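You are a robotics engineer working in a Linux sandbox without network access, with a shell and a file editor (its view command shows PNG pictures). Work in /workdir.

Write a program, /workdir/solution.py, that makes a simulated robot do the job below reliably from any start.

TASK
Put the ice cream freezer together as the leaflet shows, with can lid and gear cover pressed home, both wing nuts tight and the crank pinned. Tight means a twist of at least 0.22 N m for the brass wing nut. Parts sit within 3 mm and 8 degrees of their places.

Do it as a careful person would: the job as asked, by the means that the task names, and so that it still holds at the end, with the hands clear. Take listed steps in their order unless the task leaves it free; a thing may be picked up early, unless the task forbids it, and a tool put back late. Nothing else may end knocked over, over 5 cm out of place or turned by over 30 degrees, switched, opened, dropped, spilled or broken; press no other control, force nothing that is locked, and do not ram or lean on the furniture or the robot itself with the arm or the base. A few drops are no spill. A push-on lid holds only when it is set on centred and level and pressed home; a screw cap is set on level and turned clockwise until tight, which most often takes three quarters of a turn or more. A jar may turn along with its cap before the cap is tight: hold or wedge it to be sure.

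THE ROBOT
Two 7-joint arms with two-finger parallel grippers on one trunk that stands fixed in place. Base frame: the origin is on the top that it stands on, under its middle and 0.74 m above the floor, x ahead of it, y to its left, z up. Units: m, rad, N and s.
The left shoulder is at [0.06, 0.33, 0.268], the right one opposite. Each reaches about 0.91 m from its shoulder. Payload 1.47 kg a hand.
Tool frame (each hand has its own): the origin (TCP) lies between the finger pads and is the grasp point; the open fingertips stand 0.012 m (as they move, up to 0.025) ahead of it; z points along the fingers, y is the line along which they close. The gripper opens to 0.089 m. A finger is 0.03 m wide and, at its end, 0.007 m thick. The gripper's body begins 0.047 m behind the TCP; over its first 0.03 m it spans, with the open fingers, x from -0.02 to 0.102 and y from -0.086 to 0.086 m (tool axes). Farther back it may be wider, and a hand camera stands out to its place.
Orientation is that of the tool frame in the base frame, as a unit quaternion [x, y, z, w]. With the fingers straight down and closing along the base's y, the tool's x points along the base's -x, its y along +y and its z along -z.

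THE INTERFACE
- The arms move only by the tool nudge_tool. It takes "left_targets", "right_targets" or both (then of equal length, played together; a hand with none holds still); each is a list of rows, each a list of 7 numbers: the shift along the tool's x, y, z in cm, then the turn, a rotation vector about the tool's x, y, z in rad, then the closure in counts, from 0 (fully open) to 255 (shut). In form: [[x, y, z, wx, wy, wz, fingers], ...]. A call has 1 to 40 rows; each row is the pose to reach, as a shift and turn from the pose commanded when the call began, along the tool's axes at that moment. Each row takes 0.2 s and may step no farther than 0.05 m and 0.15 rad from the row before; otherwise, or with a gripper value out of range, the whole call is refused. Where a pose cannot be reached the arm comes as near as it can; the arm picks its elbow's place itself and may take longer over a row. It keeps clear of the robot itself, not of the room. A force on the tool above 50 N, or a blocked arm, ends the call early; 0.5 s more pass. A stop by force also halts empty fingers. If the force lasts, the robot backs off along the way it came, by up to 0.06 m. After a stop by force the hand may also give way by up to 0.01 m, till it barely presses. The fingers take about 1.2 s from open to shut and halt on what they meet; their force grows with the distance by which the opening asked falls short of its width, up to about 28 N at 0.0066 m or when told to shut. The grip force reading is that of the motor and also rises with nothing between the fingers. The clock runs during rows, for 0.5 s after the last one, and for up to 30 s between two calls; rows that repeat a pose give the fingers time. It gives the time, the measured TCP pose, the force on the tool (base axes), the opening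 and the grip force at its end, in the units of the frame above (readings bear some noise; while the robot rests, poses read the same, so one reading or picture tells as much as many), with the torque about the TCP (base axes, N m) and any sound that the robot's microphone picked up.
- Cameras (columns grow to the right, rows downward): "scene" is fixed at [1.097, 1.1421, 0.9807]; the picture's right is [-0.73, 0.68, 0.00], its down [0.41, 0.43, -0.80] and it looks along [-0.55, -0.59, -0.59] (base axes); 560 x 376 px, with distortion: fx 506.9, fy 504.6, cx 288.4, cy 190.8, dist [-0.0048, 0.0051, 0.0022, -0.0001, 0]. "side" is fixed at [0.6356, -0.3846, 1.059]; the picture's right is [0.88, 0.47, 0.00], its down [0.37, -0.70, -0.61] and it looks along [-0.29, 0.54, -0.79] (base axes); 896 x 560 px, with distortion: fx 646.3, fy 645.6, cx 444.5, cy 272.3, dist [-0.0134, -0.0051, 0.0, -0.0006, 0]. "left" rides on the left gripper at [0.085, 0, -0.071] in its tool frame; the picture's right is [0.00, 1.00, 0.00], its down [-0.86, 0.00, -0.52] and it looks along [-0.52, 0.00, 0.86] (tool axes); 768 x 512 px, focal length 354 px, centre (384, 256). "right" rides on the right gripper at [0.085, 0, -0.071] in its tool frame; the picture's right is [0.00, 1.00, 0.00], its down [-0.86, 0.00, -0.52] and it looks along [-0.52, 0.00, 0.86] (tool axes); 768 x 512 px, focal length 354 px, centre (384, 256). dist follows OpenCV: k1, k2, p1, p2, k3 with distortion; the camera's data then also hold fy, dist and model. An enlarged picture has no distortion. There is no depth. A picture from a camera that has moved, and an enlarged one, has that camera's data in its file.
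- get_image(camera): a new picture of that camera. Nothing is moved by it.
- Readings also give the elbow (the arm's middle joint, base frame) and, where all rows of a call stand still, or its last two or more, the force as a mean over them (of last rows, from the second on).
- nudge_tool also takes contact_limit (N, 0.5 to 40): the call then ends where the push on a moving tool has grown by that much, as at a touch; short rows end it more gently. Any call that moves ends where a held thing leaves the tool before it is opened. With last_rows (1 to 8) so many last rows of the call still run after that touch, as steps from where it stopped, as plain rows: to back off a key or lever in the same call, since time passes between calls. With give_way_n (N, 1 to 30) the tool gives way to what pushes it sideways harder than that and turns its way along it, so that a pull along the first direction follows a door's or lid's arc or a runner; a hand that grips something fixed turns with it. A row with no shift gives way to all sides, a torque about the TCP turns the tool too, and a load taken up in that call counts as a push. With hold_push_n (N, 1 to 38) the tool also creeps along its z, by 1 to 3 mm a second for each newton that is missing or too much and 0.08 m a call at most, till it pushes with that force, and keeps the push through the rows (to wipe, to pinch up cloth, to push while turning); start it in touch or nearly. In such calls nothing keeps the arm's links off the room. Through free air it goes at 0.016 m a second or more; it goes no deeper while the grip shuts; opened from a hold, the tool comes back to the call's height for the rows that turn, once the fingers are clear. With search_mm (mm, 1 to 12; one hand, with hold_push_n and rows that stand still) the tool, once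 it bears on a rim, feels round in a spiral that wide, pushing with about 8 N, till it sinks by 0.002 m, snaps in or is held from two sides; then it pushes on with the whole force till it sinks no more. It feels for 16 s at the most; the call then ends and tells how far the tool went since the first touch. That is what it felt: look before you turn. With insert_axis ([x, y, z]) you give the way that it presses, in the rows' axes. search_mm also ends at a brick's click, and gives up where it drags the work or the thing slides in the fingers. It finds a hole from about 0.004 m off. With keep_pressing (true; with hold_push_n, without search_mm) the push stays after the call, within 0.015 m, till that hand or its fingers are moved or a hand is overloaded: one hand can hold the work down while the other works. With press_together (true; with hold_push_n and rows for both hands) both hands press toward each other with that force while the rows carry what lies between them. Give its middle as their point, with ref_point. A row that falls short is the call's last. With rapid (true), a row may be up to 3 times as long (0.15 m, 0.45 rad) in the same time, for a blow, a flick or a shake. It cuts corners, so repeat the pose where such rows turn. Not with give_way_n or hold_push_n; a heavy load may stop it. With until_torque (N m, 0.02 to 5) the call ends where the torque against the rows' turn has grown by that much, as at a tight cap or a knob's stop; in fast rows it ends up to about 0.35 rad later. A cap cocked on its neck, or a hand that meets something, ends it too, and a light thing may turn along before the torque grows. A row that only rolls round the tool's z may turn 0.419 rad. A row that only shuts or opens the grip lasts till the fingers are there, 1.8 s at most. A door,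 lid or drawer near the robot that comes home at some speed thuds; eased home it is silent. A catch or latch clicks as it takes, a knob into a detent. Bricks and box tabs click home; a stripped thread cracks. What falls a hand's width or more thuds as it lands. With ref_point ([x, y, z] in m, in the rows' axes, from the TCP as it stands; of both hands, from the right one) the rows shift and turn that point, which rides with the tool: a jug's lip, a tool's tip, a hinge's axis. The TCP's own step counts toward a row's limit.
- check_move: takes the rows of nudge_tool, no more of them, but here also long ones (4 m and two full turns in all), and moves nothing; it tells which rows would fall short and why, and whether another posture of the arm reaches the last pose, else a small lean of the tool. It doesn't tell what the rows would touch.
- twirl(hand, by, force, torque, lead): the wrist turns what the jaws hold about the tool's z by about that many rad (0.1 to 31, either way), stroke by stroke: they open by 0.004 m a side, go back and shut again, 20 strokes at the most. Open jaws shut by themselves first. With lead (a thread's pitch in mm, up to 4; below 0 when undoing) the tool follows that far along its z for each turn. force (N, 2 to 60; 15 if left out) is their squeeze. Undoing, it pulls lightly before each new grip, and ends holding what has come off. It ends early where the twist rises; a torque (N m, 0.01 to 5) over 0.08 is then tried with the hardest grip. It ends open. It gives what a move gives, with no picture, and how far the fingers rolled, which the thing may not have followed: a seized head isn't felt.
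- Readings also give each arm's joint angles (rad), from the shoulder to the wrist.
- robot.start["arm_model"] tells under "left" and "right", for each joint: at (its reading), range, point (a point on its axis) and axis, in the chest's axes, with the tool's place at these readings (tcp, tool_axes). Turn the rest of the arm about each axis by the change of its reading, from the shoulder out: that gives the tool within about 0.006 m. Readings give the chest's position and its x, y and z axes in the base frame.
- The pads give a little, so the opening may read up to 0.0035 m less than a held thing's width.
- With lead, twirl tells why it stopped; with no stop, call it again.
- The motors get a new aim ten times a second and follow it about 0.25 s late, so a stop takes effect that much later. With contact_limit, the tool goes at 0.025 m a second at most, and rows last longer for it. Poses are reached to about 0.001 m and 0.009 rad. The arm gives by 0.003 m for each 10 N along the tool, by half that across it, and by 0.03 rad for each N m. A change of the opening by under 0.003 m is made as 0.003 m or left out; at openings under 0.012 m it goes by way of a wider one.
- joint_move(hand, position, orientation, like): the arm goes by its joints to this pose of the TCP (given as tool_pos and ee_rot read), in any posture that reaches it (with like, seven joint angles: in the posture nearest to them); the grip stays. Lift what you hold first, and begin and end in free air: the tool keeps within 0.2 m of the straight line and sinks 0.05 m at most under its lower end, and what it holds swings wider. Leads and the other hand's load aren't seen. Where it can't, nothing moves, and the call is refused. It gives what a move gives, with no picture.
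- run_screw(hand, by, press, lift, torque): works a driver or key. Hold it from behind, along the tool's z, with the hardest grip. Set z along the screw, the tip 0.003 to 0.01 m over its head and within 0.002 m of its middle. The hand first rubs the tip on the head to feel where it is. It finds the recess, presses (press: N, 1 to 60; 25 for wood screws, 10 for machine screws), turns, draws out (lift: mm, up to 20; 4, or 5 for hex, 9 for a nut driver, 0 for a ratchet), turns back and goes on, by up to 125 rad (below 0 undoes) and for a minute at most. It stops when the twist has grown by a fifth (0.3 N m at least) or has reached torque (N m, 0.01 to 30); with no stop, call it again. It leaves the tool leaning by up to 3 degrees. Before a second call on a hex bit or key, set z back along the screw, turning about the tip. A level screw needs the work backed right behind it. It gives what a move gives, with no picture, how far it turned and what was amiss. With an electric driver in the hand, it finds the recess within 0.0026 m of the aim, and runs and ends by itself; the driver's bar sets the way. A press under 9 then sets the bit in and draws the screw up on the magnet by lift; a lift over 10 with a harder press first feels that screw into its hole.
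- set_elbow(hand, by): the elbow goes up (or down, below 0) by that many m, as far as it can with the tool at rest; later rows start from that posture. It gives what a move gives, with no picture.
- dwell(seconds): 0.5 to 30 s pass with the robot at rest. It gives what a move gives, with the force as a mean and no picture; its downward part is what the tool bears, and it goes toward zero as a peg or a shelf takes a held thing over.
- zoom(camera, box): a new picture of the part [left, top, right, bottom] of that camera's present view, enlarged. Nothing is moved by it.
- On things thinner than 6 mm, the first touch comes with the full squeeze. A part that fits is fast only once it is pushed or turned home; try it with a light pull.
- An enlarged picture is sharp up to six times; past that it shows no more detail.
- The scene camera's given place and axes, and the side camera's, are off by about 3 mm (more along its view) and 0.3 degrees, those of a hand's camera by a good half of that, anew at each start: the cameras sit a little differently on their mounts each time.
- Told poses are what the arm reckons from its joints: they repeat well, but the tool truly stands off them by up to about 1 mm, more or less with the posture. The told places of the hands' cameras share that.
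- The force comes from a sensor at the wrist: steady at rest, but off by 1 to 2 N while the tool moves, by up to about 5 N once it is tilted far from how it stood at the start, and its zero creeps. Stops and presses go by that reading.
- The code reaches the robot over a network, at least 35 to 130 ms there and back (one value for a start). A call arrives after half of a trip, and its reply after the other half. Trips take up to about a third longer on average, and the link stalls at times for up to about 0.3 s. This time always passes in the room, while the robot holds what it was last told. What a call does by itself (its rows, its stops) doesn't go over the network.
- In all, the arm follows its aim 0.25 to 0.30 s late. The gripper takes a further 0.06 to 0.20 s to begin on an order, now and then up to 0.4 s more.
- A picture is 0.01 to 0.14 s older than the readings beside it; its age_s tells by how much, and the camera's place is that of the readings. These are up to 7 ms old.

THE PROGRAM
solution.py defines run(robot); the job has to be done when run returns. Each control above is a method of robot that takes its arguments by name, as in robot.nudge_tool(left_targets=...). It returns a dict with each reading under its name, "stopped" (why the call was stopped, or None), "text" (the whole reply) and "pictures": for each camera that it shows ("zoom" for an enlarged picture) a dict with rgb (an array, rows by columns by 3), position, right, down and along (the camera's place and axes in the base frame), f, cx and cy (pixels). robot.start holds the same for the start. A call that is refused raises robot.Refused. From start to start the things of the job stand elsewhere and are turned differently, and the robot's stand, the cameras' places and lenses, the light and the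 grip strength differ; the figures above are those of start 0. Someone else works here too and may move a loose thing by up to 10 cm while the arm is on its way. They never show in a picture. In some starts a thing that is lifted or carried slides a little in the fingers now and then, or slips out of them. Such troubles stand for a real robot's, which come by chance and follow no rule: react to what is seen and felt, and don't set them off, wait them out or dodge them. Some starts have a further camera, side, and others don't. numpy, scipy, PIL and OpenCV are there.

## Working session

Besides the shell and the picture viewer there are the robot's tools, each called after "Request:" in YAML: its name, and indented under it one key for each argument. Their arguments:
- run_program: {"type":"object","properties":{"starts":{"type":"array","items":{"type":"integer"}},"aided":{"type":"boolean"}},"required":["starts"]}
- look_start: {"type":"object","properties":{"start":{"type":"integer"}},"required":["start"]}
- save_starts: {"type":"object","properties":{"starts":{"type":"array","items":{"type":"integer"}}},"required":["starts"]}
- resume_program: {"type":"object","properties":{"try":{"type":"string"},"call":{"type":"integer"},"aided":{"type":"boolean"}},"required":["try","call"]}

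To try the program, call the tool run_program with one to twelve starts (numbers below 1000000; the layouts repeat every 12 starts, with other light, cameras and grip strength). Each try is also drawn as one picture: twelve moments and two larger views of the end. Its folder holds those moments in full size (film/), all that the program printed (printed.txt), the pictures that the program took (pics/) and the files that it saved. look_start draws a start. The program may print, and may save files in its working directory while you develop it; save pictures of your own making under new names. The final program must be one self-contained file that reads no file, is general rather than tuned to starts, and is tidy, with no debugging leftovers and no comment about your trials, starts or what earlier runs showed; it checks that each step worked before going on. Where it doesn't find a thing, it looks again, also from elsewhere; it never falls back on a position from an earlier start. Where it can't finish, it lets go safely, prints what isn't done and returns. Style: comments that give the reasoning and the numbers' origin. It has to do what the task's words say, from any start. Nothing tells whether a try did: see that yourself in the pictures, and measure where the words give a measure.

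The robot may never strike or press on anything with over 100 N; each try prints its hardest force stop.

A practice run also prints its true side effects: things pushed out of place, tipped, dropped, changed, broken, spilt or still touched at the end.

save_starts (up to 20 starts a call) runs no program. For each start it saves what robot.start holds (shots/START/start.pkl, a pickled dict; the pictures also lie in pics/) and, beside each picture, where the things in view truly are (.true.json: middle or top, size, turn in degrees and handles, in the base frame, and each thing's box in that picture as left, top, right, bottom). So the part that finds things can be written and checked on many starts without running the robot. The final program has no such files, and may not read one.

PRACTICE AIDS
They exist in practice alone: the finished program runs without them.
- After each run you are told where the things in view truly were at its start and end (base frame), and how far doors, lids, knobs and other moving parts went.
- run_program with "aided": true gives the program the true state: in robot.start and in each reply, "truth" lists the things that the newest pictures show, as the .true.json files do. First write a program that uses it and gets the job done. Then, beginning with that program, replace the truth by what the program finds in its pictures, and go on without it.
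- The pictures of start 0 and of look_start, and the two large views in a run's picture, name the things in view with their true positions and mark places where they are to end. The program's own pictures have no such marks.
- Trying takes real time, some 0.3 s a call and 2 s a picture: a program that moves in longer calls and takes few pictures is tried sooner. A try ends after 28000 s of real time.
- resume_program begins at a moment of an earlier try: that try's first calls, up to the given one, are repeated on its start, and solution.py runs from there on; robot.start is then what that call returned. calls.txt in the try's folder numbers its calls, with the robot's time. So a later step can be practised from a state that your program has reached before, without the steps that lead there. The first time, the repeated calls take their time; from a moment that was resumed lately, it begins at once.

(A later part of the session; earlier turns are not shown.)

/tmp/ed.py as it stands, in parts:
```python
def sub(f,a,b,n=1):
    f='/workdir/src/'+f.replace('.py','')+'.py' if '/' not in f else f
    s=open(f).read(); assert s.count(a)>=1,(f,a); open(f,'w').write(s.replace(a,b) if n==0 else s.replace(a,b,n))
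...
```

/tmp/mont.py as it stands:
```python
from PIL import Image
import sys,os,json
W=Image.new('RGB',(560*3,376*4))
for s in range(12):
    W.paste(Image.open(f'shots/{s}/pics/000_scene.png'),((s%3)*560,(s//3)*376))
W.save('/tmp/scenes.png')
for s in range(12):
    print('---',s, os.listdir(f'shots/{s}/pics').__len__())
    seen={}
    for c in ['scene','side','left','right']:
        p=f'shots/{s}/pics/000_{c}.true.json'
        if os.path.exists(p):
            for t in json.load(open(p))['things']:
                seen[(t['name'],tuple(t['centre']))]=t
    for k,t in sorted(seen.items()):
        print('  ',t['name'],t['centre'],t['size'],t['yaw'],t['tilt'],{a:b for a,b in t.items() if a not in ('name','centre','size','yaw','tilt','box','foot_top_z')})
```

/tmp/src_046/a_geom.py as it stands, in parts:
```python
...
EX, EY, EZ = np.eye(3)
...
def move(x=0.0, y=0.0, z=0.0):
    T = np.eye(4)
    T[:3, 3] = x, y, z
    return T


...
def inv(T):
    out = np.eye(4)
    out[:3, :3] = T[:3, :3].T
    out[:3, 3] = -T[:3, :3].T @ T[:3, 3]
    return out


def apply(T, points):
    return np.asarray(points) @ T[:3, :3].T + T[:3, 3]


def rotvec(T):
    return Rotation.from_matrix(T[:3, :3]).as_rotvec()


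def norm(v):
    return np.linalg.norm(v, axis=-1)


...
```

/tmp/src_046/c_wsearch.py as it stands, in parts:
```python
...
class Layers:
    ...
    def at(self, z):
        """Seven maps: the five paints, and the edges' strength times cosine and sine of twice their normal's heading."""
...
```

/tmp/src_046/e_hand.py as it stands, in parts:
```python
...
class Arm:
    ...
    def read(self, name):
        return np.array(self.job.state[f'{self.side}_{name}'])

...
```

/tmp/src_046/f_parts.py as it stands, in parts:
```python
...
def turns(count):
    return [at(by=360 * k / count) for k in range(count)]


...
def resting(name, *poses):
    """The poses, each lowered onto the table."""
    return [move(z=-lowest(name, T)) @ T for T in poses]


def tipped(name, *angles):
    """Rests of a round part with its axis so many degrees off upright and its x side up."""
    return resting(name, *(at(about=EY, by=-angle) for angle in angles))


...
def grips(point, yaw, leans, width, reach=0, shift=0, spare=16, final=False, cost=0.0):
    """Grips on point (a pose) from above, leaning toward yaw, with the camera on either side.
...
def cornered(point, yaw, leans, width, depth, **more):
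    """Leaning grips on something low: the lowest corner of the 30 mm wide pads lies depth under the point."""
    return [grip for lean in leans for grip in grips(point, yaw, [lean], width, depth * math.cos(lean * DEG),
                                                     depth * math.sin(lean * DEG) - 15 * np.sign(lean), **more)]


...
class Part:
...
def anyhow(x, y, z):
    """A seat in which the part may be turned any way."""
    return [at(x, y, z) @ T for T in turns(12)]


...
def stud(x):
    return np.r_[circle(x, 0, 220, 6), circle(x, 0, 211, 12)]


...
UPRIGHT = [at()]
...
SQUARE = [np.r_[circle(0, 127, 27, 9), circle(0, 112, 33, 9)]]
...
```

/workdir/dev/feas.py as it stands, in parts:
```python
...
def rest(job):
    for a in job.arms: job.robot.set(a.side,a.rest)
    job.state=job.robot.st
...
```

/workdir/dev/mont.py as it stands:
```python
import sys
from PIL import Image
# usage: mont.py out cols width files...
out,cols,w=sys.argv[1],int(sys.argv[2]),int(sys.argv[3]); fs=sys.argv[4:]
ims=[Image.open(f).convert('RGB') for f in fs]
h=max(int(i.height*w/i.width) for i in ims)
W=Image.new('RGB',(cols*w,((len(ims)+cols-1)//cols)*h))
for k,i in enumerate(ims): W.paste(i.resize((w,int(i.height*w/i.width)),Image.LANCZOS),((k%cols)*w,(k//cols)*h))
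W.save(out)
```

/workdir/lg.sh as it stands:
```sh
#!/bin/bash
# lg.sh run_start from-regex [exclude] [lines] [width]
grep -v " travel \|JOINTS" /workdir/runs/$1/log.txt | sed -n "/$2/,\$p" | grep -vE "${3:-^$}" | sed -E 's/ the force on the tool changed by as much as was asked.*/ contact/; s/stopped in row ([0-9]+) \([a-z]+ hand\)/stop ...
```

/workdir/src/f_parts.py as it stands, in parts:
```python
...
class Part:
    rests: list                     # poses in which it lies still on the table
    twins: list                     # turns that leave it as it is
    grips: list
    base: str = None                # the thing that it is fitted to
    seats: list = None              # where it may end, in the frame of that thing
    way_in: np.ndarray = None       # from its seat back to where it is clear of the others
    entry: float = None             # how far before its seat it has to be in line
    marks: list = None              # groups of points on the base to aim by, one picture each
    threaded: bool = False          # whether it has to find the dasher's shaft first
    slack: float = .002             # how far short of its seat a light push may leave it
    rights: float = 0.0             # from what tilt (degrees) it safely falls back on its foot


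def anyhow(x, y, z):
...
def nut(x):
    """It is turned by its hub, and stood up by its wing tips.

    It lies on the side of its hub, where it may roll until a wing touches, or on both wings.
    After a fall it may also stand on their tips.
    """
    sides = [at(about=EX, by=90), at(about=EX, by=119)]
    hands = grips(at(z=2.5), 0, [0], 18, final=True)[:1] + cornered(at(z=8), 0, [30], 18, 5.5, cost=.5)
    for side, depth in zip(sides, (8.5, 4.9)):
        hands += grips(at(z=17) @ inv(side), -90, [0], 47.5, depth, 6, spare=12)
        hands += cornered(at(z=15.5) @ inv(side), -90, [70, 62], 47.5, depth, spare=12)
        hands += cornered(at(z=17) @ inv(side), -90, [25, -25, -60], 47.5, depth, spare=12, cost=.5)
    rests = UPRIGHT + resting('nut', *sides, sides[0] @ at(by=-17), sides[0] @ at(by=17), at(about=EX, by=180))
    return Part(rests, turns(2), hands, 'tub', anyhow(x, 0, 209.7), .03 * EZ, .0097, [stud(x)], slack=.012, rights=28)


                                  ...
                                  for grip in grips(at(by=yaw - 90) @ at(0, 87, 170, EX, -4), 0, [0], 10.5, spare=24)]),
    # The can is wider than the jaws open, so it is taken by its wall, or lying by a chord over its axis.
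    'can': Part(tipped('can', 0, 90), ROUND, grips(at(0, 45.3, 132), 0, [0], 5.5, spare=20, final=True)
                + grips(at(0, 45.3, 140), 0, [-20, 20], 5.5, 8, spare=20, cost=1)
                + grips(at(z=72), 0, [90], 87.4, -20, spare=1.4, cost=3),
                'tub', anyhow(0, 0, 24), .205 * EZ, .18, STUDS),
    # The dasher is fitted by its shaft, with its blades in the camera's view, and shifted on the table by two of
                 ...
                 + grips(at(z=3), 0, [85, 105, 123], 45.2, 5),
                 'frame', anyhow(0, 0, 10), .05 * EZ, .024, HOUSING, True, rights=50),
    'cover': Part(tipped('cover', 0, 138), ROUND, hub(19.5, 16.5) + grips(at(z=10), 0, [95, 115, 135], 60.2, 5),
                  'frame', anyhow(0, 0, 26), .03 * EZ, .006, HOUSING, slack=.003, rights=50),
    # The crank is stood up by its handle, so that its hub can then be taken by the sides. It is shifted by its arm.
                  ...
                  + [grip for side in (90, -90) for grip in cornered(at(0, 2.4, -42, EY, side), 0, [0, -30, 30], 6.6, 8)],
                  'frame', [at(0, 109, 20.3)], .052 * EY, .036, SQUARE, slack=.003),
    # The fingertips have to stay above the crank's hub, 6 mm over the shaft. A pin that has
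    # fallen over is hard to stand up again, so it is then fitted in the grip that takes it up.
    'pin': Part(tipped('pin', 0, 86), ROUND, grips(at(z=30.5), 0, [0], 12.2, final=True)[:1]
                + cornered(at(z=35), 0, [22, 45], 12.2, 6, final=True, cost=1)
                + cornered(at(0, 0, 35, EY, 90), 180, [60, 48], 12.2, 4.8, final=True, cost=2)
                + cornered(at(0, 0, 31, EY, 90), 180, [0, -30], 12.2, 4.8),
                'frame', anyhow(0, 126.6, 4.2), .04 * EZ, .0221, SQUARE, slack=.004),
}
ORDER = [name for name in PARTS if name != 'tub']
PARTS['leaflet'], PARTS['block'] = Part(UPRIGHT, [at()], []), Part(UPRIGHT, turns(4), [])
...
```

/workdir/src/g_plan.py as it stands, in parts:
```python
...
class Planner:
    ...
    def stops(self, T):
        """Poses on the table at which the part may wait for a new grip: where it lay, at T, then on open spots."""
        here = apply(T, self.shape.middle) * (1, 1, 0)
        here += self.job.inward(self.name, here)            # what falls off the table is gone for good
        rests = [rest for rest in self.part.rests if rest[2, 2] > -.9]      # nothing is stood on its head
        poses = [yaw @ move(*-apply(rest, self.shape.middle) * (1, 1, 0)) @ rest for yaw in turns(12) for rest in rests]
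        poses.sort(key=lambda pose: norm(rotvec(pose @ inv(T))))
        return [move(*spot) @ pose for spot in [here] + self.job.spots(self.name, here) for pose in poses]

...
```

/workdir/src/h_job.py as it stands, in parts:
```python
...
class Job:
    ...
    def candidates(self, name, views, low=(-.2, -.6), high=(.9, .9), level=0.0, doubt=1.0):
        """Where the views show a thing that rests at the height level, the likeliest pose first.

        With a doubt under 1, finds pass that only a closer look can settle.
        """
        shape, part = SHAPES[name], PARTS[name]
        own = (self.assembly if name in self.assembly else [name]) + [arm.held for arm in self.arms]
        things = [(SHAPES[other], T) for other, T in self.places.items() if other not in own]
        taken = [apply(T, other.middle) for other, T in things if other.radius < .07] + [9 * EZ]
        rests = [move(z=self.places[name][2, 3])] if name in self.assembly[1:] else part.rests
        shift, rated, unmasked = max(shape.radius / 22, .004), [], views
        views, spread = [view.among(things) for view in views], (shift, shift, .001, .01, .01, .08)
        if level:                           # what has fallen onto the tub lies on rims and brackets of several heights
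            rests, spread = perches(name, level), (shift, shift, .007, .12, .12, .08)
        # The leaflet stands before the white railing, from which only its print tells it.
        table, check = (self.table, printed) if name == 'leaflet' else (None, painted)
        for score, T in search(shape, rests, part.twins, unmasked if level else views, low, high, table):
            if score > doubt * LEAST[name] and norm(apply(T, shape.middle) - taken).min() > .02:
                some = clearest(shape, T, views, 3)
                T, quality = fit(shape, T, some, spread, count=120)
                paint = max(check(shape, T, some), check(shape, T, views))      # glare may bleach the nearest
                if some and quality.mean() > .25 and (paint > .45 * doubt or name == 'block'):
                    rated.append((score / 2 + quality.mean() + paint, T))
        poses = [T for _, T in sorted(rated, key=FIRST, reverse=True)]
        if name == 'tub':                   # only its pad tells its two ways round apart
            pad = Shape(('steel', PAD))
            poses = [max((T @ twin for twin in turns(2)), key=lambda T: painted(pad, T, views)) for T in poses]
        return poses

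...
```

```bash
cd /workdir && ./lg.sh 046_start105 "^274 " "rate |detect|examine" 75 170 | sed '/INSTALL dasher/q'; echo ......; ./lg.sh 046_start105 "INSTALL crank" "rate |detect" 90 150 | sed '/INSTALL pin/q'
```

```text
274 t=658.5 lift r [354.5 141.1 115.6] F [-0.9 -0.7 0.3] Mz 0.03 w=0.0 stop5: the held thing left the tool; the commanded pose is now the measured one
PRINT the can is not where it was; trying again
276 t=662.6 recover r [331.9 130.2 158.7] F [-0.5 -0.6 0.1] Mz 0.03 w=0.0 cl15 
278 t=668.0 jaws r [411.1 245.3 340.1] F [-0.2 -0.8 -0.1] Mz 0.07 w=88.4 
PLAN can cost 12.7 right grip 7 stop [241. 153. 48.] 10.3s
301 t=703.0 jaws r [284.5 152.3 199.3] F [-0.7 -0.8 0.1] Mz 0.07 w=88.4 
 fit#67 locate can n=1 q=[0.78] d= [-0.71 -0.04 -0.37] r= [-0.29 -0.14 -0.05]
305 t=707.2 close_in r [326.7 129.3 81.7] F [-0.2 -1. 0.1] Mz 0.11 w=88.4 
 fit#68 locate can n=1 q=[0.88] d= [0.1 -0.08 -0.2] r= [-0.12 -0.05 0.04]
308 t=710.8 close_in r [353.8 141.4 64.7] F [-0.7 -1.3 0.] Mz 0.13 w=88.4 cl6 
309 t=712.2 jaws r [352.1 140.8 65.7] F [-4.7 -5.4 4.6] Mz 0.07 w=82.9 
310 t=713.8 jaws r [352.4 140.8 65.5] F [-0.3 -1.2 0.1] Mz 0.14 w=88.7 
PRINT the fingers miss the can; trying again
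311 t=716.5 recover r [312.4 123.6 90.2] F [-0.5 -1.3 0.1] Mz 0.13 w=88.7 cl15 
PLAN can cost 17.0 right grip 6 stop [213. 181. 48.] 25.4s
312 t=742.8 jaws r [312.9 123.7 90.1] F [-0.4 -1. 0.] Mz 0.1 w=88.7 
 fit#69 locate can n=1 q=[0.69] d= [1.01 -0.35 0.45] r= [0.1 0.04 -0.07]
318 t=750.3 close_in r [350.2 139.4 107.1] F [-0.5 -0.9 0.1] Mz 0.06 w=88.7 
 fit#70 locate can n=1 q=[0.73] d= [0.09 0.04 -0.01] r= [0. -0.01 0.]
321 t=754.0 close_in r [365.8 145.5 76.7] F [-0.2 -0.9 0.] Mz 0.07 w=88.7 cl6 
322 t=755.9 jaws r [365.7 145.5 77.2] F [-0.7 -1.7 2.9] Mz 0.07 w=84.4 
323 t=757.5 lift r [365.7 145.9 116.7] F [-0.4 -1.1 0.2] Mz 0.08 w=15.7 stop4: the held thing left the tool; the commanded pose is now the measured one
PRINT the can is not where it was; trying again
325 t=761.8 recover r [342.8 135.9 160.2] F [0. -0.9 -0.1] Mz 0.07 w=0.0 cl15 
327 t=767.1 jaws r [425.1 252.2 340.9] F [0. -1. 0.1] Mz 0.08 w=88.7 
PLAN can cost 11.9 right grip 7 stop [193. 221. 48.] 11.8s
349 t=803.0 jaws r [289.2 152.6 199.4] F [-0.1 -1.3 0.3] Mz 0.13 w=88.7 
 fit#78 locate can n=1 q=[0.71] d= [0.83 -0.27 -0.24] r= [-0.76 -0.32 -0.74]
353 t=807.9 close_in r [354.9 141.4 107.7] F [-0.4 -1.1 0.3] Mz 0.06 w=88.7 
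 fit#79 locate can n=1 q=[0.84] d= [-0.86 0.36 -0.16] r= [0.38 0.17 0.61]
356 t=811.8 close_in r [370.1 148.7 76.6] F [-0.3 -1.2 0.3] Mz 0.08 w=88.7 cl6 
357 t=813.6 jaws r [369.4 149. 80.1] F [-2.4 -1.7 5.7] Mz 0.02 w=82.1 
358 t=815.0 jaws r [369. 148.8 80.2] F [-0.3 -1.1 0.4] Mz 0.07 w=88.7 
PRINT the fingers miss the can; trying again
359 t=817.6 recover r [347.5 138.2 119.8] F [-0.2 -1.2 0.2] Mz 0.08 w=88.7 cl15 
PLAN can cost 15.8 right grip 6 stop [193. 221. 48.] 10.7s
360 t=829.1 jaws r [347.4 138.3 119.9] F [-0.2 -1. 0.1] Mz 0.07 w=88.7 
 fit#80 locate can n=1 q=[0.67] d= [2.5 1.22 0.28] r= [0.19 0.11 -0.04]
365 t=836.8 close_in r [356.6 142. 106.5] F [-0.5 -1. 0.2] Mz 0.07 w=88.7 
 fit#81 locate can n=1 q=[0.72] d= [0.03 -0.17 -0.11] r= [0.06 0.03 0.01]
368 t=840.4 close_in r [372.3 149.1 75.9] F [-0.5 -1.2 0.2] Mz 0.08 w=88.7 cl6 
369 t=842.1 jaws r [372.5 149.2 77.5] F [-1. -2.3 3.3] Mz 0.07 w=84.1 
370 t=843.7 lift r [368.6 149.4 111.6] F [0.3 0.5 2.8] Mz 0.02 w=10.7 stop4: the held thing left the tool; the commanded pose is now the measured one
PRINT the can is not where it was; trying again
372 t=846.4 recover r [363.8 145.4 117.6] F [-0.4 -1.2 0.3] Mz 0.06 w=0.0 cl15 stop2: the held thing left the tool; the commanded pose is now the measured one
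375 t=852.9 jaws r [434.9 254.9 341.3] F [-0.3 -1.2 -0.1] Mz 0.1 w=88.7 
PLAN can cost 14.7 right grip 6 stop [281. 113. 48.] 12.5s
398 t=888.5 jaws r [302.1 160.5 200.] F [-0.4 -1.4 -0.3] Mz 0.12 w=88.7 
 fit#89 locate can n=1 q=[0.68] d= [-0.03 -0.5 0.5] r= [-0.2 -0.08 -0.09]
402 t=893.0 close_in r [366.7 147.6 106.9] F [-0.5 -1.1 -0.1] Mz 0.07 w=88.7 
 fit#90 locate can n=1 q=[0.73] d= [-0.27 -0.02 0.44] r= [-0.06 -0.03 0.01]
405 t=896.7 close_in r [382.9 154.5 77.] F [-0.4 -1.4 0.] Mz 0.09 w=88.7 cl6 
406 t=897.9 jaws r [383.2 154.9 79.3] F [-0.4 -1.1 2.8] Mz 0.12 w=82.9 
407 t=898.9 jaws r [383.1 153.8 77.] F [-0.5 -1.1 0.3] Mz 0.07 w=88.7 
PRINT the fingers miss the can; trying again
408 t=901.5 recover r [360.3 144.2 119.9] F [-0.4 -1.1 0.] Mz 0.07 w=88.7 cl15 
PLAN can cost 18.0 left grip 6 stop [281. 113. 48.] 22.1s
412 t=930.5 jaws l [508.8 466.2 433.3] F [-0.7 1.6 0.1] Mz -0.04 w=88.7 
 fit#91 locate can n=1 q=[0.74] d= [1.99 0.43 0.57] r= [0.05 0.03 -0.22]
417 t=937.7 close_in l [345.6 138.1 82.4] F [-0.8 1. 0.1] Mz -0.17 w=88.7 
 fit#92 locate can n=1 q=[0.7] d= [0.34 0.28 0.08] r= [-0.07 -0.03 0.03]
420 t=941.3 close_in l [373.9 150.7 64.1] F [-0.8 1.1 0.1] Mz -0.19 w=88.7 cl6 
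421 t=943.2 jaws l [373.2 149.4 65.2] F [-2.1 0.6 3.7] Mz -0.17 w=84.4 
422 t=945.8 lift l [370.9 148.4 92.] F [-0.5 1.2 -0.2] Mz -0.17 w=0.0 stop4: the held thing left the tool; the commanded pose is now the measured one
PRINT the can is not where it was; trying again
429 t=958.3 jaws l [567.2 258.5 351.] F [-0.7 1.3 0.] Mz -0.04 w=88.7 
PLAN can cost 8.9 right grip 0 stop [300. 260. 0.] 6.5s
462 t=1005.8 jaws r [459.1 -559.8 455.9] F [0. -0.7 0.2] Mz 0.03 w=25.2 
 fit#102 locate can n=1 q=[0.9] d= [0.72 -0.07 -0.34] r= [0.21 0.08 0.19]
466 t=1011.3 close_in r [468.4 67.2 92.9] F [-0.2 -2.3 2.1] Mz -0.17 w=25.2 
 fit#103 locate can n=1 q=[0.9] d= [0.45 0.09 -0.27] r= [0.02 -0.03 -0.16]
469 t=1015.0 close_in r [454.8 99.7 92.7] F [-0.8 -1.7 2.] Mz -0.21 w=25.2 cl6 
470 t=1016.4 jaws r [454.8 99.9 93.1] F [-1.1 -1.2 3.9] Mz -0.17 w=5.2 
471 t=1018.7 lift r [454.5 100.4 133.] F [-0.7 -1.7 -1.1] Mz -0.18 w=5.2 
482 t=1045.1 lay r [299.8 214.3 163.7] F [-0.3 -0.9 -2.4] Mz 0.01 w=5.2 cl8 
......
#### INSTALL crank
PLAN crank NONE 0.0s
PLAN crank NONE 0.0s
PLAN crank NONE 0.0s
1166 t=2216.1 jaws l [556.2 206.4 318.2] F [-0.6 0.8 -0.8] Mz -0.04 w=34.5 
 fit#347 locate tub n=1 q=[0.51] d= [0.19 -0.12 0.02] r= [0.07 0.04 -0.32]
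1171 t=2222.0 close_in l [554.6 113.9 229.4] F [-0.7 0.6 -0.3] Mz -0.05 w=34.5 
 fit#348 locate tub n=1 q=[0.58] d= [-0.03 -0.01 0.08] r= [-0.09 -0.18 0.06]
1174 t=2225.7 close_in l [555. 115.9 195.3] F [-0.6 0.7 1.] Mz -0.07 w=34.5 cl6 
1175 t=2227.1 jaws l [554.6 116.7 194.8] F [-0.7 1.4 0.] Mz 0.07 w=10.7 
1176 t=2232.3 slide_tub l [474.8 84.8 195.4] F [8.9 3.1 -0.7] Mz -0.88 w=11.3 cl25 
1177 t=2233.9 jaws l [474.7 84.8 195.4] F [-0.7 0.7 -0.6] Mz -0.05 w=34.5 
1178 t=2235.3 release l [470.1 81.7 215.3] F [-0.8 0.6 -0.4] Mz -0.06 w=34.5 
1179 t=2236.4 release l [470.8 77.6 265.] F [-0.8 0.4 -0.5] Mz -0.05 w=34.5 
 fit#349 locate frame n=1 q=[0.43] d= [1.24 -0.57 0.02] r= [-0.01 -0. -0.5]
 fit#350 locate frame n=1 q=[0.48] d= [1.52 -0.66 -0.47] r= [-0.06 -0.11 -0.85]
PRINT no hand can reach the place of the crank; trying again
1182 t=2240.4 recover l [471.4 74. 314.4] F [-0.9 1.1 -0.6] Mz -0.05 w=34.8 cl15 
PLAN crank cost 11.2 left grip 13 stop [521. 477. 10.] 5.8s
1183 t=2247.3 jaws l [471.5 74.1 314.1] F [-0.9 1.2 -0.7] Mz -0.06 w=39.7 
 fit#351 locate crank n=1 q=[0.58] d= [0.66 -1.24 0.1] r= [0.08 -0.55 -0.12]
 fit#352 locate crank n=1 q=[0.63] d= [1.07 -0.27 1.01] r= [0.78 -0.59 -0.43]
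1188 t=2252.7 close_in l [679.6 339.4 65.1] F [-1. 1.2 -0.1] Mz 0.04 w=39.7 
 fit#353 locate crank n=1 q=[0.65] d= [0.13 -0.1 0.39] r= [-0.05 -0.02 -0.]
1191 t=2256.3 close_in l [672.4 328.4 32.] F [-0.5 1.2 -0.2] Mz 0.01 w=39.7 cl6 
1192 t=2257.7 jaws l [672.5 328.5 32.2] F [-0.6 1.2 0.] Mz 0.03 w=23.5 
1193 t=2259.2 lift l [672.7 328.8 72.2] F [-0.6 1.4 -1.3] Mz 0.02 w=23.5 
1200 t=2276.1 lay l [496.3 394.1 62.9] F [-1. 0.2 -1.3] Mz -0.08 w=23.5 cl8 
1201 t=2278.9 lay l [495.9 393.8 56.4] F [-1. -0.1 -1.3] Mz -0.1 w=23.5 cl3 stop10: contact
1202 t=2280.1 jaws l [495.9 393.8 56.4] F [-0.9 0.2 -0.7] Mz -0.07 w=39.7 
1203 t=2281.5 release l [511.5 384.2 64.6] F [-0.9 0.3 -1.1] Mz -0.06 w=39.7 
1204 t=2282.6 release l [549.8 360.1 85.4] F [-1.4 0.1 -0.4] Mz -0.12 w=39.7 
 fit#358 locate crank n=1 q=[0.59] d= [-0.2 -0. 0.01] r= [-0.07 0.11 0.02]
 fit#359 locate crank n=1 q=[0.54] d= [0.27 -0.07 -0.24] r= [0.39 1.08 0.32]
PLAN crank cost 5.7 left grip 3 stop False 0.2s
1207 t=2285.0 jaws l [549.6 360.2 85.5] F [-0.8 0.2 -0.5] Mz -0.06 w=39.7 
 fit#360 locate crank n=1 q=[0.73] d= [0.1 0.27 0.38] r= [0.01 -0.12 -0.24]
1212 t=2291.7 close_in l [542.5 512.8 54.5] F [-0.7 1.6 -1.2] Mz 0.09 w=39.7 
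 fit#361 locate crank n=1 q=[0.81] d= [0.25 0.05 0.07] r= [0.39 -0.2 -0.01]
1215 t=2295.4 close_in l [531.6 493.9 29.5] F [-1.2 1.2 0.1] Mz 0.12 w=39.7 cl6 
1216 t=2296.8 jaws l [532. 493.9 29.2] F [-0.3 1. 2.1] Mz 0.14 w=24.1 
1217 t=2298.2 lift l [530.9 493.9 69.1] F [-1.1 1. -0.8] Mz 0.08 w=24.1 
PRINT the crank is not where it was; trying again
1226 t=2313.1 jaws l [554.4 431.6 212.6] F [-1.1 1.3 -0.1] Mz 0.04 w=88.7 
 fit#364 examine crank n=2 q=[0.57 0.7] d= [-0.14 1.23 -0.2] r= [0.06 -0.01 0.5]
 fit#365 examine crank n=2 q=[0.56 0.68] d= [0.01 0.01 -0.18] r= [0.04 -0.04 -0.02]
PLAN crank cost 8.6 left grip 10 stop [500. 483. 10.] 4.3s
1236 t=2327.8 jaws l [656.1 536.9 144.9] F [-1. 1.4 0.1] Mz 0.02 w=39.1 
 fit#366 locate crank n=1 q=[0.52] d= [0.72 0.1 0.17] r= [0.11 -0.16 0.1]
 fit#367 locate crank n=1 q=[0.55] d= [0.69 0.2 0.39] r= [0.96 0.02 0.23]
1240 t=2332.2 close_in l [572.8 511.3 57.] F [-1. 1.7 0.] Mz -0.03 w=39.1 
 fit#368 locate crank n=1 q=[0.63] d= [-0.19 -0.04 -0.13] r= [-0.24 -0.21 0.08]
1243 t=2336.0 close_in l [583.3 490.5 31.] F [-1.1 1.8 -0.1] Mz -0.02 w=39.1 cl6 
1244 t=2337.4 jaws l [583.4 490.5 30.9] F [-0.8 1.7 -0.3] Mz -0.03 w=23.5 
1245 t=2339.1 lift l [583.1 491.2 70.8] F [-1.1 1.4 -1.1] Mz 0. w=23.5 
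1254 t=2357.0 lay l [519.4 397.7 65.9] F [-1. 0.4 -1.2] Mz 0.01 w=23.5 cl8 
1255 t=2359.6 lay l [519.2 397.7 60.3] F [-1. 0.3 0.1] Mz 0.03 w=23.5 cl3 stop10: contact
1256 t=2360.7 jaws l [519.1 397.7 60.3] F [-1. 0.5 -0.5] Mz 0.01 w=39.7 
1257 t=2362.3 release l [533.6 396.1 74.1] F [-1. 0.7 -0.5] Mz 0.03 w=39.7 
1258 t=2363.3 release l [568.8 393. 110.] F [-1.4 0.7 -1.1] Mz 0.03 w=39.7 
 fit#373 locate crank n=1 q=[0.54] d= [1.61 0.19 -0.23] r= [-0.11 0.28 0.56]
 fit#374 locate crank n=1 q=[0.55] d= [0.68 0.32 -1.06] r= [0.39 1.88 0.1]
PLAN crank cost 5.3 left grip 10 stop [502. 483. 10.] 2.5s
1261 t=2368.0 jaws l [568.8 393.2 109.8] F [-1. 0.4 -0.8] Mz 0.01 w=39.7 
 fit#375 locate crank n=1 q=[0.54] d= [-1. -0.09 -0.14] r= [0.13 0.07 0.55]
 fit#376 locate crank n=1 q=[0.49] d= [-0.77 -0.05 -0.5] r= [0.06 1.22 -0.25]
1265 t=2371.3 close_in l [545.4 395.9 85.2] F [-1.2 0.8 -0.3] Mz 0.04 w=39.7 
 fit#377 locate crank n=1 q=[0.55] d= [-0.08 0.13 -0.18] r= [0.09 0.13 -0.49]
 fit#378 locate crank n=1 q=[0.56] d= [-0.23 0.1 0.08] r= [-0.01 -0.95 0.]
1268 t=2375.0 close_in l [520.5 398.2 60.4] F [-1.1 0.7 -0.4] Mz 0.03 w=39.7 cl6 
1269 t=2376.4 jaws l [520.5 398.1 60.4] F [-0.9 0.7 -0.4] Mz 0.04 w=23.5 
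1270 t=2378.0 lift l [519.8 397.8 100.7] F [-0.9 1. -1.5] Mz 0.07 w=23.5 
1274 t=2381.5 lay l [521.2 397.5 66.8] F [-0.9 0.7 -1.2] Mz 0.04 w=23.5 cl8 
1275 t=2384.1 lay l [521.2 397.3 60.3] F [-1.1 0.8 0.2] Mz 0.09 w=23.5 cl3 stop10: contact
1276 t=2385.3 jaws l [521.2 397.4 60.2] F [-1. 0.9 -0.2] Mz 0.06 w=39.7 
1277 t=2386.9 release l [534.4 395.5 74.1] F [-1.1 0.7 -0.3] Mz 0.04 w=39.7 
1278 t=2388.1 release l [570.5 392.5 109.5] F [-1.1 0.5 0.] Mz 0.01 w=39.7 
 fit#383 locate crank n=1 q=[0.55] d= [0.52 -0.14 -0.17] r= [-0.05 -0.03 0.04]
 fit#384 locate crank n=1 q=[0.59] d= [0.83 -0.09 -0.41] r= [0.04 1.11 -0.17]
PLAN crank cost 4.2 left grip 2 stop False 0.2s
1281 t=2390.5 jaws l [570.2 392.7 109.4] F [-1.1 0.8 -0.3] Mz 0.04 w=39.7 
 fit#385 locate crank n=1 q=[0.55] d= [-0.06 -0.31 -0.02] r= [0.02 0.23 -0.92]
 fit#386 locate crank n=1 q=[0.65] d= [-0.09 0.78 0.34] r= [-1.29 0.11 -0.88]
1285 t=2396.4 close_in l [503.4 524.1 54.2] F [-1.1 1.4 -0.2] Mz 0.05 w=39.7 
 fit#387 locate crank n=1 q=[0.55] d= [0.1 0.4 -0.02] r= [0.08 -0.47 0.14]
 fit#388 locate crank n=1 q=[0.63] d= [-0.14 0.6 0.78] r= [-0.16 -0.65 0.45]
1288 t=2400.2 close_in l [503.1 502.4 28.9] F [-1.3 1.8 -0.1] Mz 0.07 w=39.7 cl6 
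1289 t=2401.6 jaws l [503.1 502.5 29.1] F [-1.8 1.8 1.2] Mz 0.05 w=24.1 
1290 t=2403.0 lift l [502.7 502.6 68.9] F [-0.8 1.5 -1.1] Mz 0.03 w=24.1 
1296 t=2414.3 sight l [557.8 301.9 282.] F [-1.2 1.4 -1.1] Mz 0.16 w=24.1 
```

```bash
cd /workdir && python3 dev/mont.py /tmp/m1.png 2 640 runs/046_start105/pics/1326_zoom.png runs/046_start105/pics/1329_zoom.png runs/046_start105/pics/1321_left.png runs/046_start105/f401_pin.jpg; python3 dev/mont.py /tmp/m2.png 2 640 runs/046_start105/f021_can.jpg runs/046_start105/f023_can.jpg runs/046_start105/f007_can.jpg runs/046_start105/f070_can.jpg
```

```text
Traceback (most recent call last):
  File "/workdir/dev/mont.py", line 5, in <module>
    ims=[Image.open(f).convert('RGB') for f in fs]
         ~~~~~~~~~~^^^
FileNotFoundError: [Errno 2] No such file or directory: 'runs/046_start105/pics/1329_zoom.png'
```

View /tmp/m1.png

```text
The path /tmp/m1.png does not exist. Please provide a valid path.
```

View /tmp/m2.png

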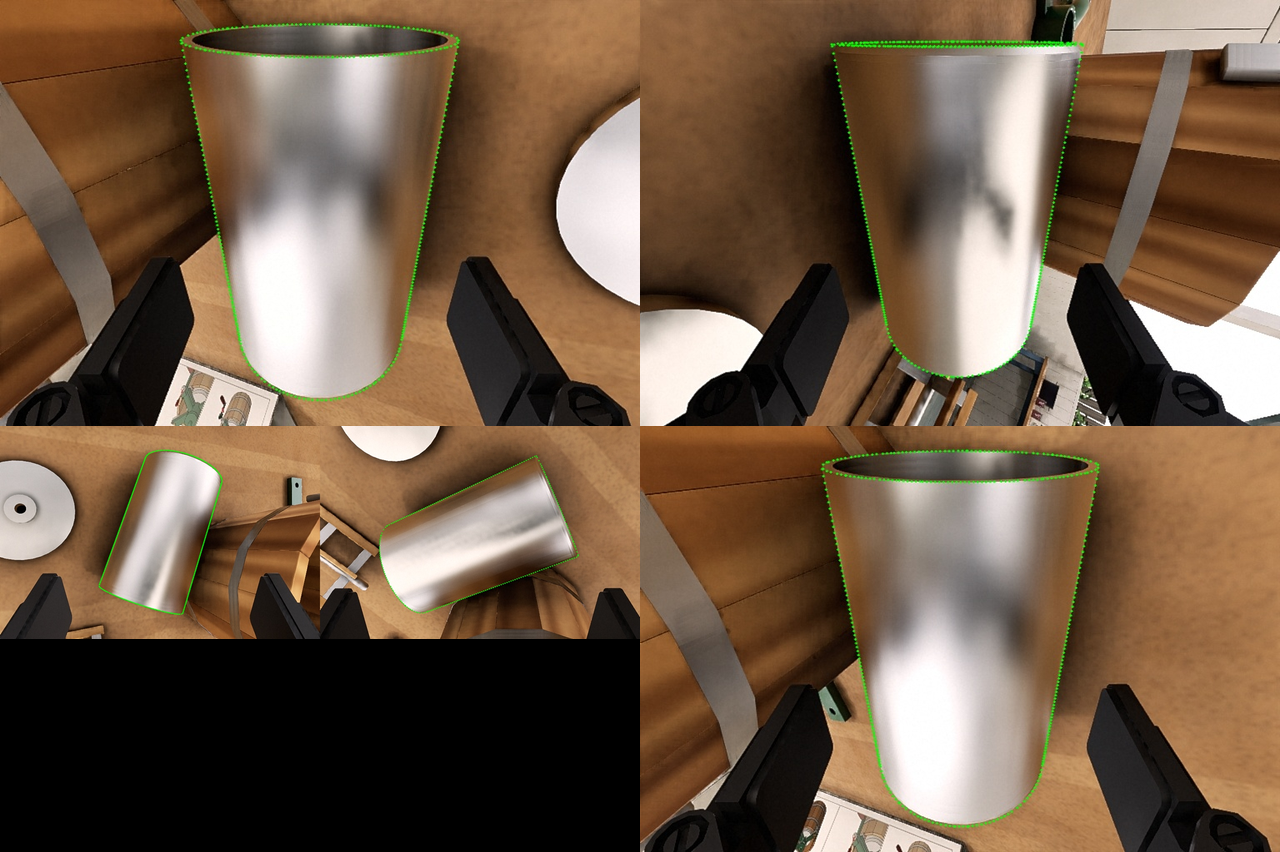

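```bash
cd /workdir && python3 dev/mont.py /tmp/m1.png 2 640 runs/046_start105/pics/1326_zoom.png runs/046_start105/f399_pin.jpg runs/046_start105/f405_pin.jpg runs/046_start105/f401_pin.jpg; grep -h "detect pin" runs/04[1-6]_start*/log.txt | grep -v "\[\]" | awk '{$NF="";print}' | grep -E "\(0" | sort | uniq -c | head -20
```

```text
      1 detect pin 2 (0,) [array([313., 570., 6.]), array([309., 560., 20.])] 
      2 detect pin 2 (0,) [array([725., 470., 20.])] 
      1 detect pin 2 (0,) [array([725., 472., 20.])] 
      1 detect pin 3 (0,) [array([725., 470., 20.])] 
      1 detect pin 3 (0,) [array([726., 466., 20.])] 
      1 detect pin 3 (0,) [array([726., 472., 20.])] 
```

View /tmp/m1.png

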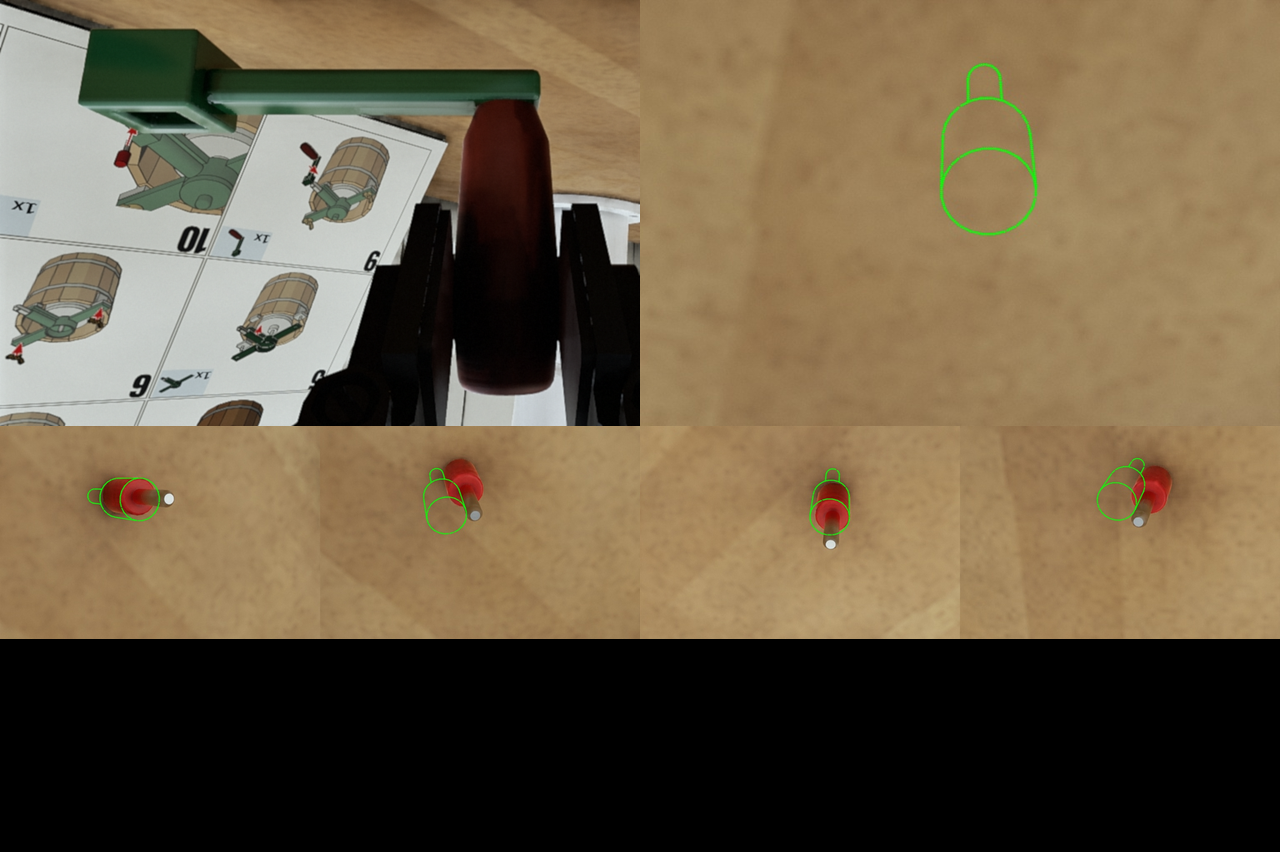

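```bash
cd /workdir && cat > /tmp/e4.py <<'EOF'
exec(open('/workdir/dev/ed.py').read())
sub('f_parts', """    rights: float = 0.0             # from what tilt (degrees) it safely falls back on its foot
""", """    rights: float = 0.0             # from what tilt (degrees) it safely falls back on its foot
    shaky: list = ()                # further rests in which a fall may leave it, but a hand should not
""")
sub('f_parts', """    rests = UPRIGHT + resting('nut', *sides, sides[0] @ at(by=-17), sides[0] @ at(by=17), at(about=EX, by=180))
    return Part(rests, turns(2), hands, 'tub', anyhow(x, 0, 209.7), .03 * EZ, .0097, [stud(x)], slack=.012, rights=28)
""", """    rests = UPRIGHT + resting('nut', *sides, sides[0] @ at(by=-17), sides[0] @ at(by=17))
    return Part(rests, turns(2), hands, 'tub', anyhow(x, 0, 209.7), .03 * EZ, .0097, [stud(x)], slack=.012, rights=28,
                shaky=tipped('nut', 180))
""")
sub('f_parts', """    # The can is wider than the jaws open, so it is taken by its wall, or lying by a chord over its axis.
""", """    # The can is wider than the jaws open, so it is taken by its wall; lying, also aslant, over what is before its mouth.
""")
sub('f_parts', """                + grips(at(z=72), 0, [90], 87.4, -20, spare=1.4, cost=3),
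""", """                + cornered(at(0, 44.7, 147), 0, [-45, 45], 6.5, 9, spare=20, cost=2),
""")
sub('f_parts', """HOUSING, True, rights=50),""", """HOUSING, True, rights=50, shaky=tipped('gear', 180)),""")
sub('f_parts', """HOUSING, slack=.003, rights=50),""", """HOUSING, slack=.003, rights=50, shaky=tipped('cover', 180)),""")
sub('f_parts', """.052 * EY, .036, SQUARE, slack=.003),
""", """.052 * EY, .036, SQUARE, slack=.003,
                  shaky=resting('crank', at(about=EX, by=2.9))),
""")
sub('f_parts', """    # The fingertips have to stay above the crank's hub, 6 mm over the shaft. A pin that has
    # fallen over is hard to stand up again, so it is then fitted in the grip that takes it up.
""", """    # The fingertips have to stay above the crank's hub, 6 mm over the shaft. A pin that has fallen over is hard to
    # stand up again, so it is then fitted in the grip that takes it up. One on its head is laid down by its shank.
""")
sub('f_parts', """                + cornered(at(0, 0, 31, EY, 90), 180, [0, -30], 12.2, 4.8),
                'frame', anyhow(0, 126.6, 4.2), .04 * EZ, .0221, SQUARE, slack=.004),
""", """                + cornered(at(0, 0, 31, EY, 90), 180, [0, -30], 12.2, 4.8)
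                + cornered(at(0, 0, 9, EY, 90), 180, [-45], 5, 4.5, cost=3),
                'frame', anyhow(0, 126.6, 4.2), .04 * EZ, .0221, SQUARE, slack=.004, shaky=tipped('pin', 180)),
""")
sub('g_plan', """        rests = [rest for rest in self.part.rests if rest[2, 2] > -.9]      # nothing is stood on its head
        poses = [yaw @ move(*-apply(rest, self.shape.middle) * (1, 1, 0)) @ rest for yaw in turns(12) for rest in rests]
        poses.sort(key=lambda pose: norm(rotvec(pose @ inv(T))))
""", """        rests = [move(*-apply(rest, self.shape.middle) * (1, 1, 0)) @ rest for rest in self.part.rests]
        poses = sorted((yaw @ rest for yaw in turns(12) for rest in rests), key=lambda pose: norm(rotvec(pose @ inv(T))))
""")
sub('h_job', """        rests = [move(z=self.places[name][2, 3])] if name in self.assembly[1:] else part.rests
""", """        rests = [*part.rests, *part.shaky] if name in self.lost else part.rests
        rests = [move(z=self.places[name][2, 3])] if name in self.assembly[1:] else rests
""")
EOF
python3 /tmp/e4.py && ./go.sh && sed -n 107,215p src/c_wsearch.py; cat res.sh; cat dev/resume*.py 2>/dev/null | head -60; ls dev
```

```text
def inside(table, points):
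    """How far points are inside each of the table's sides."""
    return points @ table[:, :3].T - table[:, 3]


def top_view(shape, rest, cell):
    """What marks a resting shape from above: points on its paints, on the table round it and on its edges."""
    lens = dict(rgb=np.zeros((1, 1, 3)), f=4000, cx=1000, cy=1000)
    view = View(lens, move(*apply(rest, shape.middle) + 2 * EZ) @ turn(EX * math.pi))
    view.size = np.array([2000, 2000])

    def plain(points, count):
        """Some of the points that can be seen from most sides."""
        seen = sum(~hidden(points, apply(inv(rest), view.eye + side), shape.faces) for side in (0, EX, EY, -EX, -EY))
        k = np.flatnonzero(seen >= 4)
        return np.random.default_rng(0).permutation(k)[:count]

    points, faces = shape.cloud()
    up = np.flatnonzero((shape.normals[faces] @ rest[2, :3] > .4) & np.isin(shape.colours[faces], PAINTS))
    up = up[::len(up) // 1500 + 1]
    marks = []
    for paint in sorted(set(shape.colours[faces[up]])):
        some = points[up[shape.colours[faces[up]] == paint]]
        marks.append((PAINTS.index(paint), apply(rest, some[plain(some, 30)])))
    marks = [(paint, some) for paint, some in marks if len(some) > 3]
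    edge, along = outline(shape, rest, view, 200)
    k = plain(edge, 70)
    edge, along = apply(rest, edge[k]), along[k] @ rest[:3, :3].T
    rim = edge + np.cross(unit(along * (1, 1, 0)), EZ) * (.004 + 1.5 * cell) * np.array([1, -1])[:, None, None]
    rim = rim.reshape(-1, 3)
    rim = rim[cKDTree(apply(rest, points)[:, :2]).query(rim[:, :2])[0] > .003 + cell][:40]
    return marks, rim, edge, np.arctan2(along[:, 1], along[:, 0]) + math.pi / 2


def search(shape, rests, twins, views, low, high, table):
    """The three likeliest poses of a shape in each of its rests, between the corners low and high: (score, pose).

    Given the table, only those count that stand wholly on its back half and face its front within 30 degrees.
    """
    cell = float(np.clip(shape.radius / 22, .0028, .012))
    pad = int(shape.radius / cell) + 5
    layers = Layers(views, np.subtract(low[:2], pad * cell), np.add(high[:2], pad * cell), cell)
    rows, columns = layers.size - 2 * pad
    found, blank = [], np.zeros((rows, columns), np.float32)
    if table is not None:
        i, j = np.indices(blank.shape) + pad
        back, right, front, left = inside(table, np.dstack([j, i, i * 0 + 1]) @ layers.cells[:3].T).transpose(2, 0, 1)
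        blank[(back < 0) | (back > front) | (np.minimum(left, right) < np.ptp(shape.corners[:, 1]) / 2)] = -9
    for rest in rests:
        rest = move(*-apply(rest, shape.middle) * (1, 1, 0)) @ rest
        marks, rim, edge, normals = top_view(shape, rest, cell)
        own = [paint for paint, _ in marks if PAINTS[paint] != 'wood']
        period = 2 * math.pi / (len(twins) if abs(rest[2, 2]) > .99 else 1)
        steps = 1 if period < 1 else int(period * min(shape.radius / cell, 20) / 1.7) + 1
        peaks, chosen = [], []
        for yaw in np.linspace(0, period, steps, endpoint=False):
            if table is not None and math.cos(yaw - heading(table[0, :3])) < math.cos(30 * DEG):
                continue
            terms = [(paint, some, 1 / len(marks)) for paint, some in marks]
            terms += [(paint, rim, -.7 / len(own)) for paint in own]
            terms += [(5, edge, 2 * np.cos(2 * (normals + yaw))), (6, edge, 2 * np.sin(2 * (normals + yaw)))]
            score = blank.copy()
            for feature, points, weight in terms:
                cells = np.round(apply(turn(EZ * yaw), points) / (cell, cell, 2.5 * cell)).astype(int) + (pad, pad, 0)
                for (i, j, k), w in zip(cells, np.broadcast_to(weight, len(points)) / max(len(points), 1)):
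                    cv2.scaleAdd(layers.at(k * 2.5 * cell)[feature, i:i + rows, j:j + columns], float(w), score, score)
            for _ in range(3):
                i, j = np.unravel_index(score.argmax(), score.shape)
                peaks.append((float(score[i, j]), move(*layers.cells[:3] @ (j + pad, i + pad, 1)) @ turn(EZ * yaw) @ rest))
                cv2.circle(score, (int(j), int(i)), pad // 2, -9, -1)
        probe = shape.cloud()[0][::20]
        for score, T in sorted(peaks, key=FIRST, reverse=True):
            if len(chosen) < 3 and all(norm(apply(T - U, probe)).mean() > .35 * shape.radius for _, U in chosen):
                chosen.append((score, T))
        found += chosen
    return found


def painted(shape, T, views):
    """How much of the shape's upper side shows its paint, averaged over its paints other than wood; none may lack."""
    points, faces = shape.cloud()
    shares = []
    for k, paint in enumerate(PAINTS[:-1]):
        up = np.flatnonzero((shape.colours[faces] == paint) & (shape.normals[faces] @ T[2, :3] > .4))
        some = apply(T, points[up[::len(up) // 150 + 1]])
        values = [view.paints[(*np.round(view.project(some[view.sees(some, [(shape, T)])])).astype(int).T[::-1], k)]
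                  for view in views]
        if sum(map(len, values)) > 3:
            shares.append(np.concatenate(values).mean() / 255)
    return float(min(np.mean(shares), 3 * min(shares))) if shares else 0.0


def printed(shape, T, views):
    """How well the shape's front shows print. That has sharp steps on over a sixth of it, bare boards on a twentieth."""
    points, faces = shape.cloud()
    points, shares = apply(T, points[shape.normals[faces, 0] > .5]), [0]
    for view in views:
        u, v = np.round(view.project(points[view.sees(points, [(shape, T)])])).astype(int).T
        if len(u) > 30:
            shares.append(np.mean(np.hypot(*map(norm, view.slopes(1)))[v, u] > 40))
    return 3.5 * max(shares)


def clearest(shape, T, views, count):
    """The views that tell the shape's place best, by their trust and by the length of its edges in pixels."""
    lengths = {view: len(outline(shape, T, view, 400)[0]) for view in views
               if view.inside(view.project(apply(T, shape.middle)), -150)}
    worth = {view: length * view.trust for view, length in lengths.items() if length > 12}
    return [view for view in sorted(worth, key=worth.get, reverse=True)[:count] if worth[view] > .45 * max(worth.values())]
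#!/bin/bash
# res.sh ck 'list of names' [extra dev file]
cd /workdir; echo "TODO=$2" > dev/todo.py; ./go.sh dev/todo.py ${3:-dev/x4.py} $1
arms.py
ba.py
carry.py
carve.pkl
common.py
det.py
detview.py
ed.py
f1.py
f2.py
fake.py
feas.py
kin.py
layouts.py
lint.py
load.py
map.py
mc.py
mont.py
off.py
ov.py
photo.py
shapes0.py
sv.py
todo.py
trace.py
viz.py
ways.py
why.py
x4.py
x5.py
x6.py
x7.py
```

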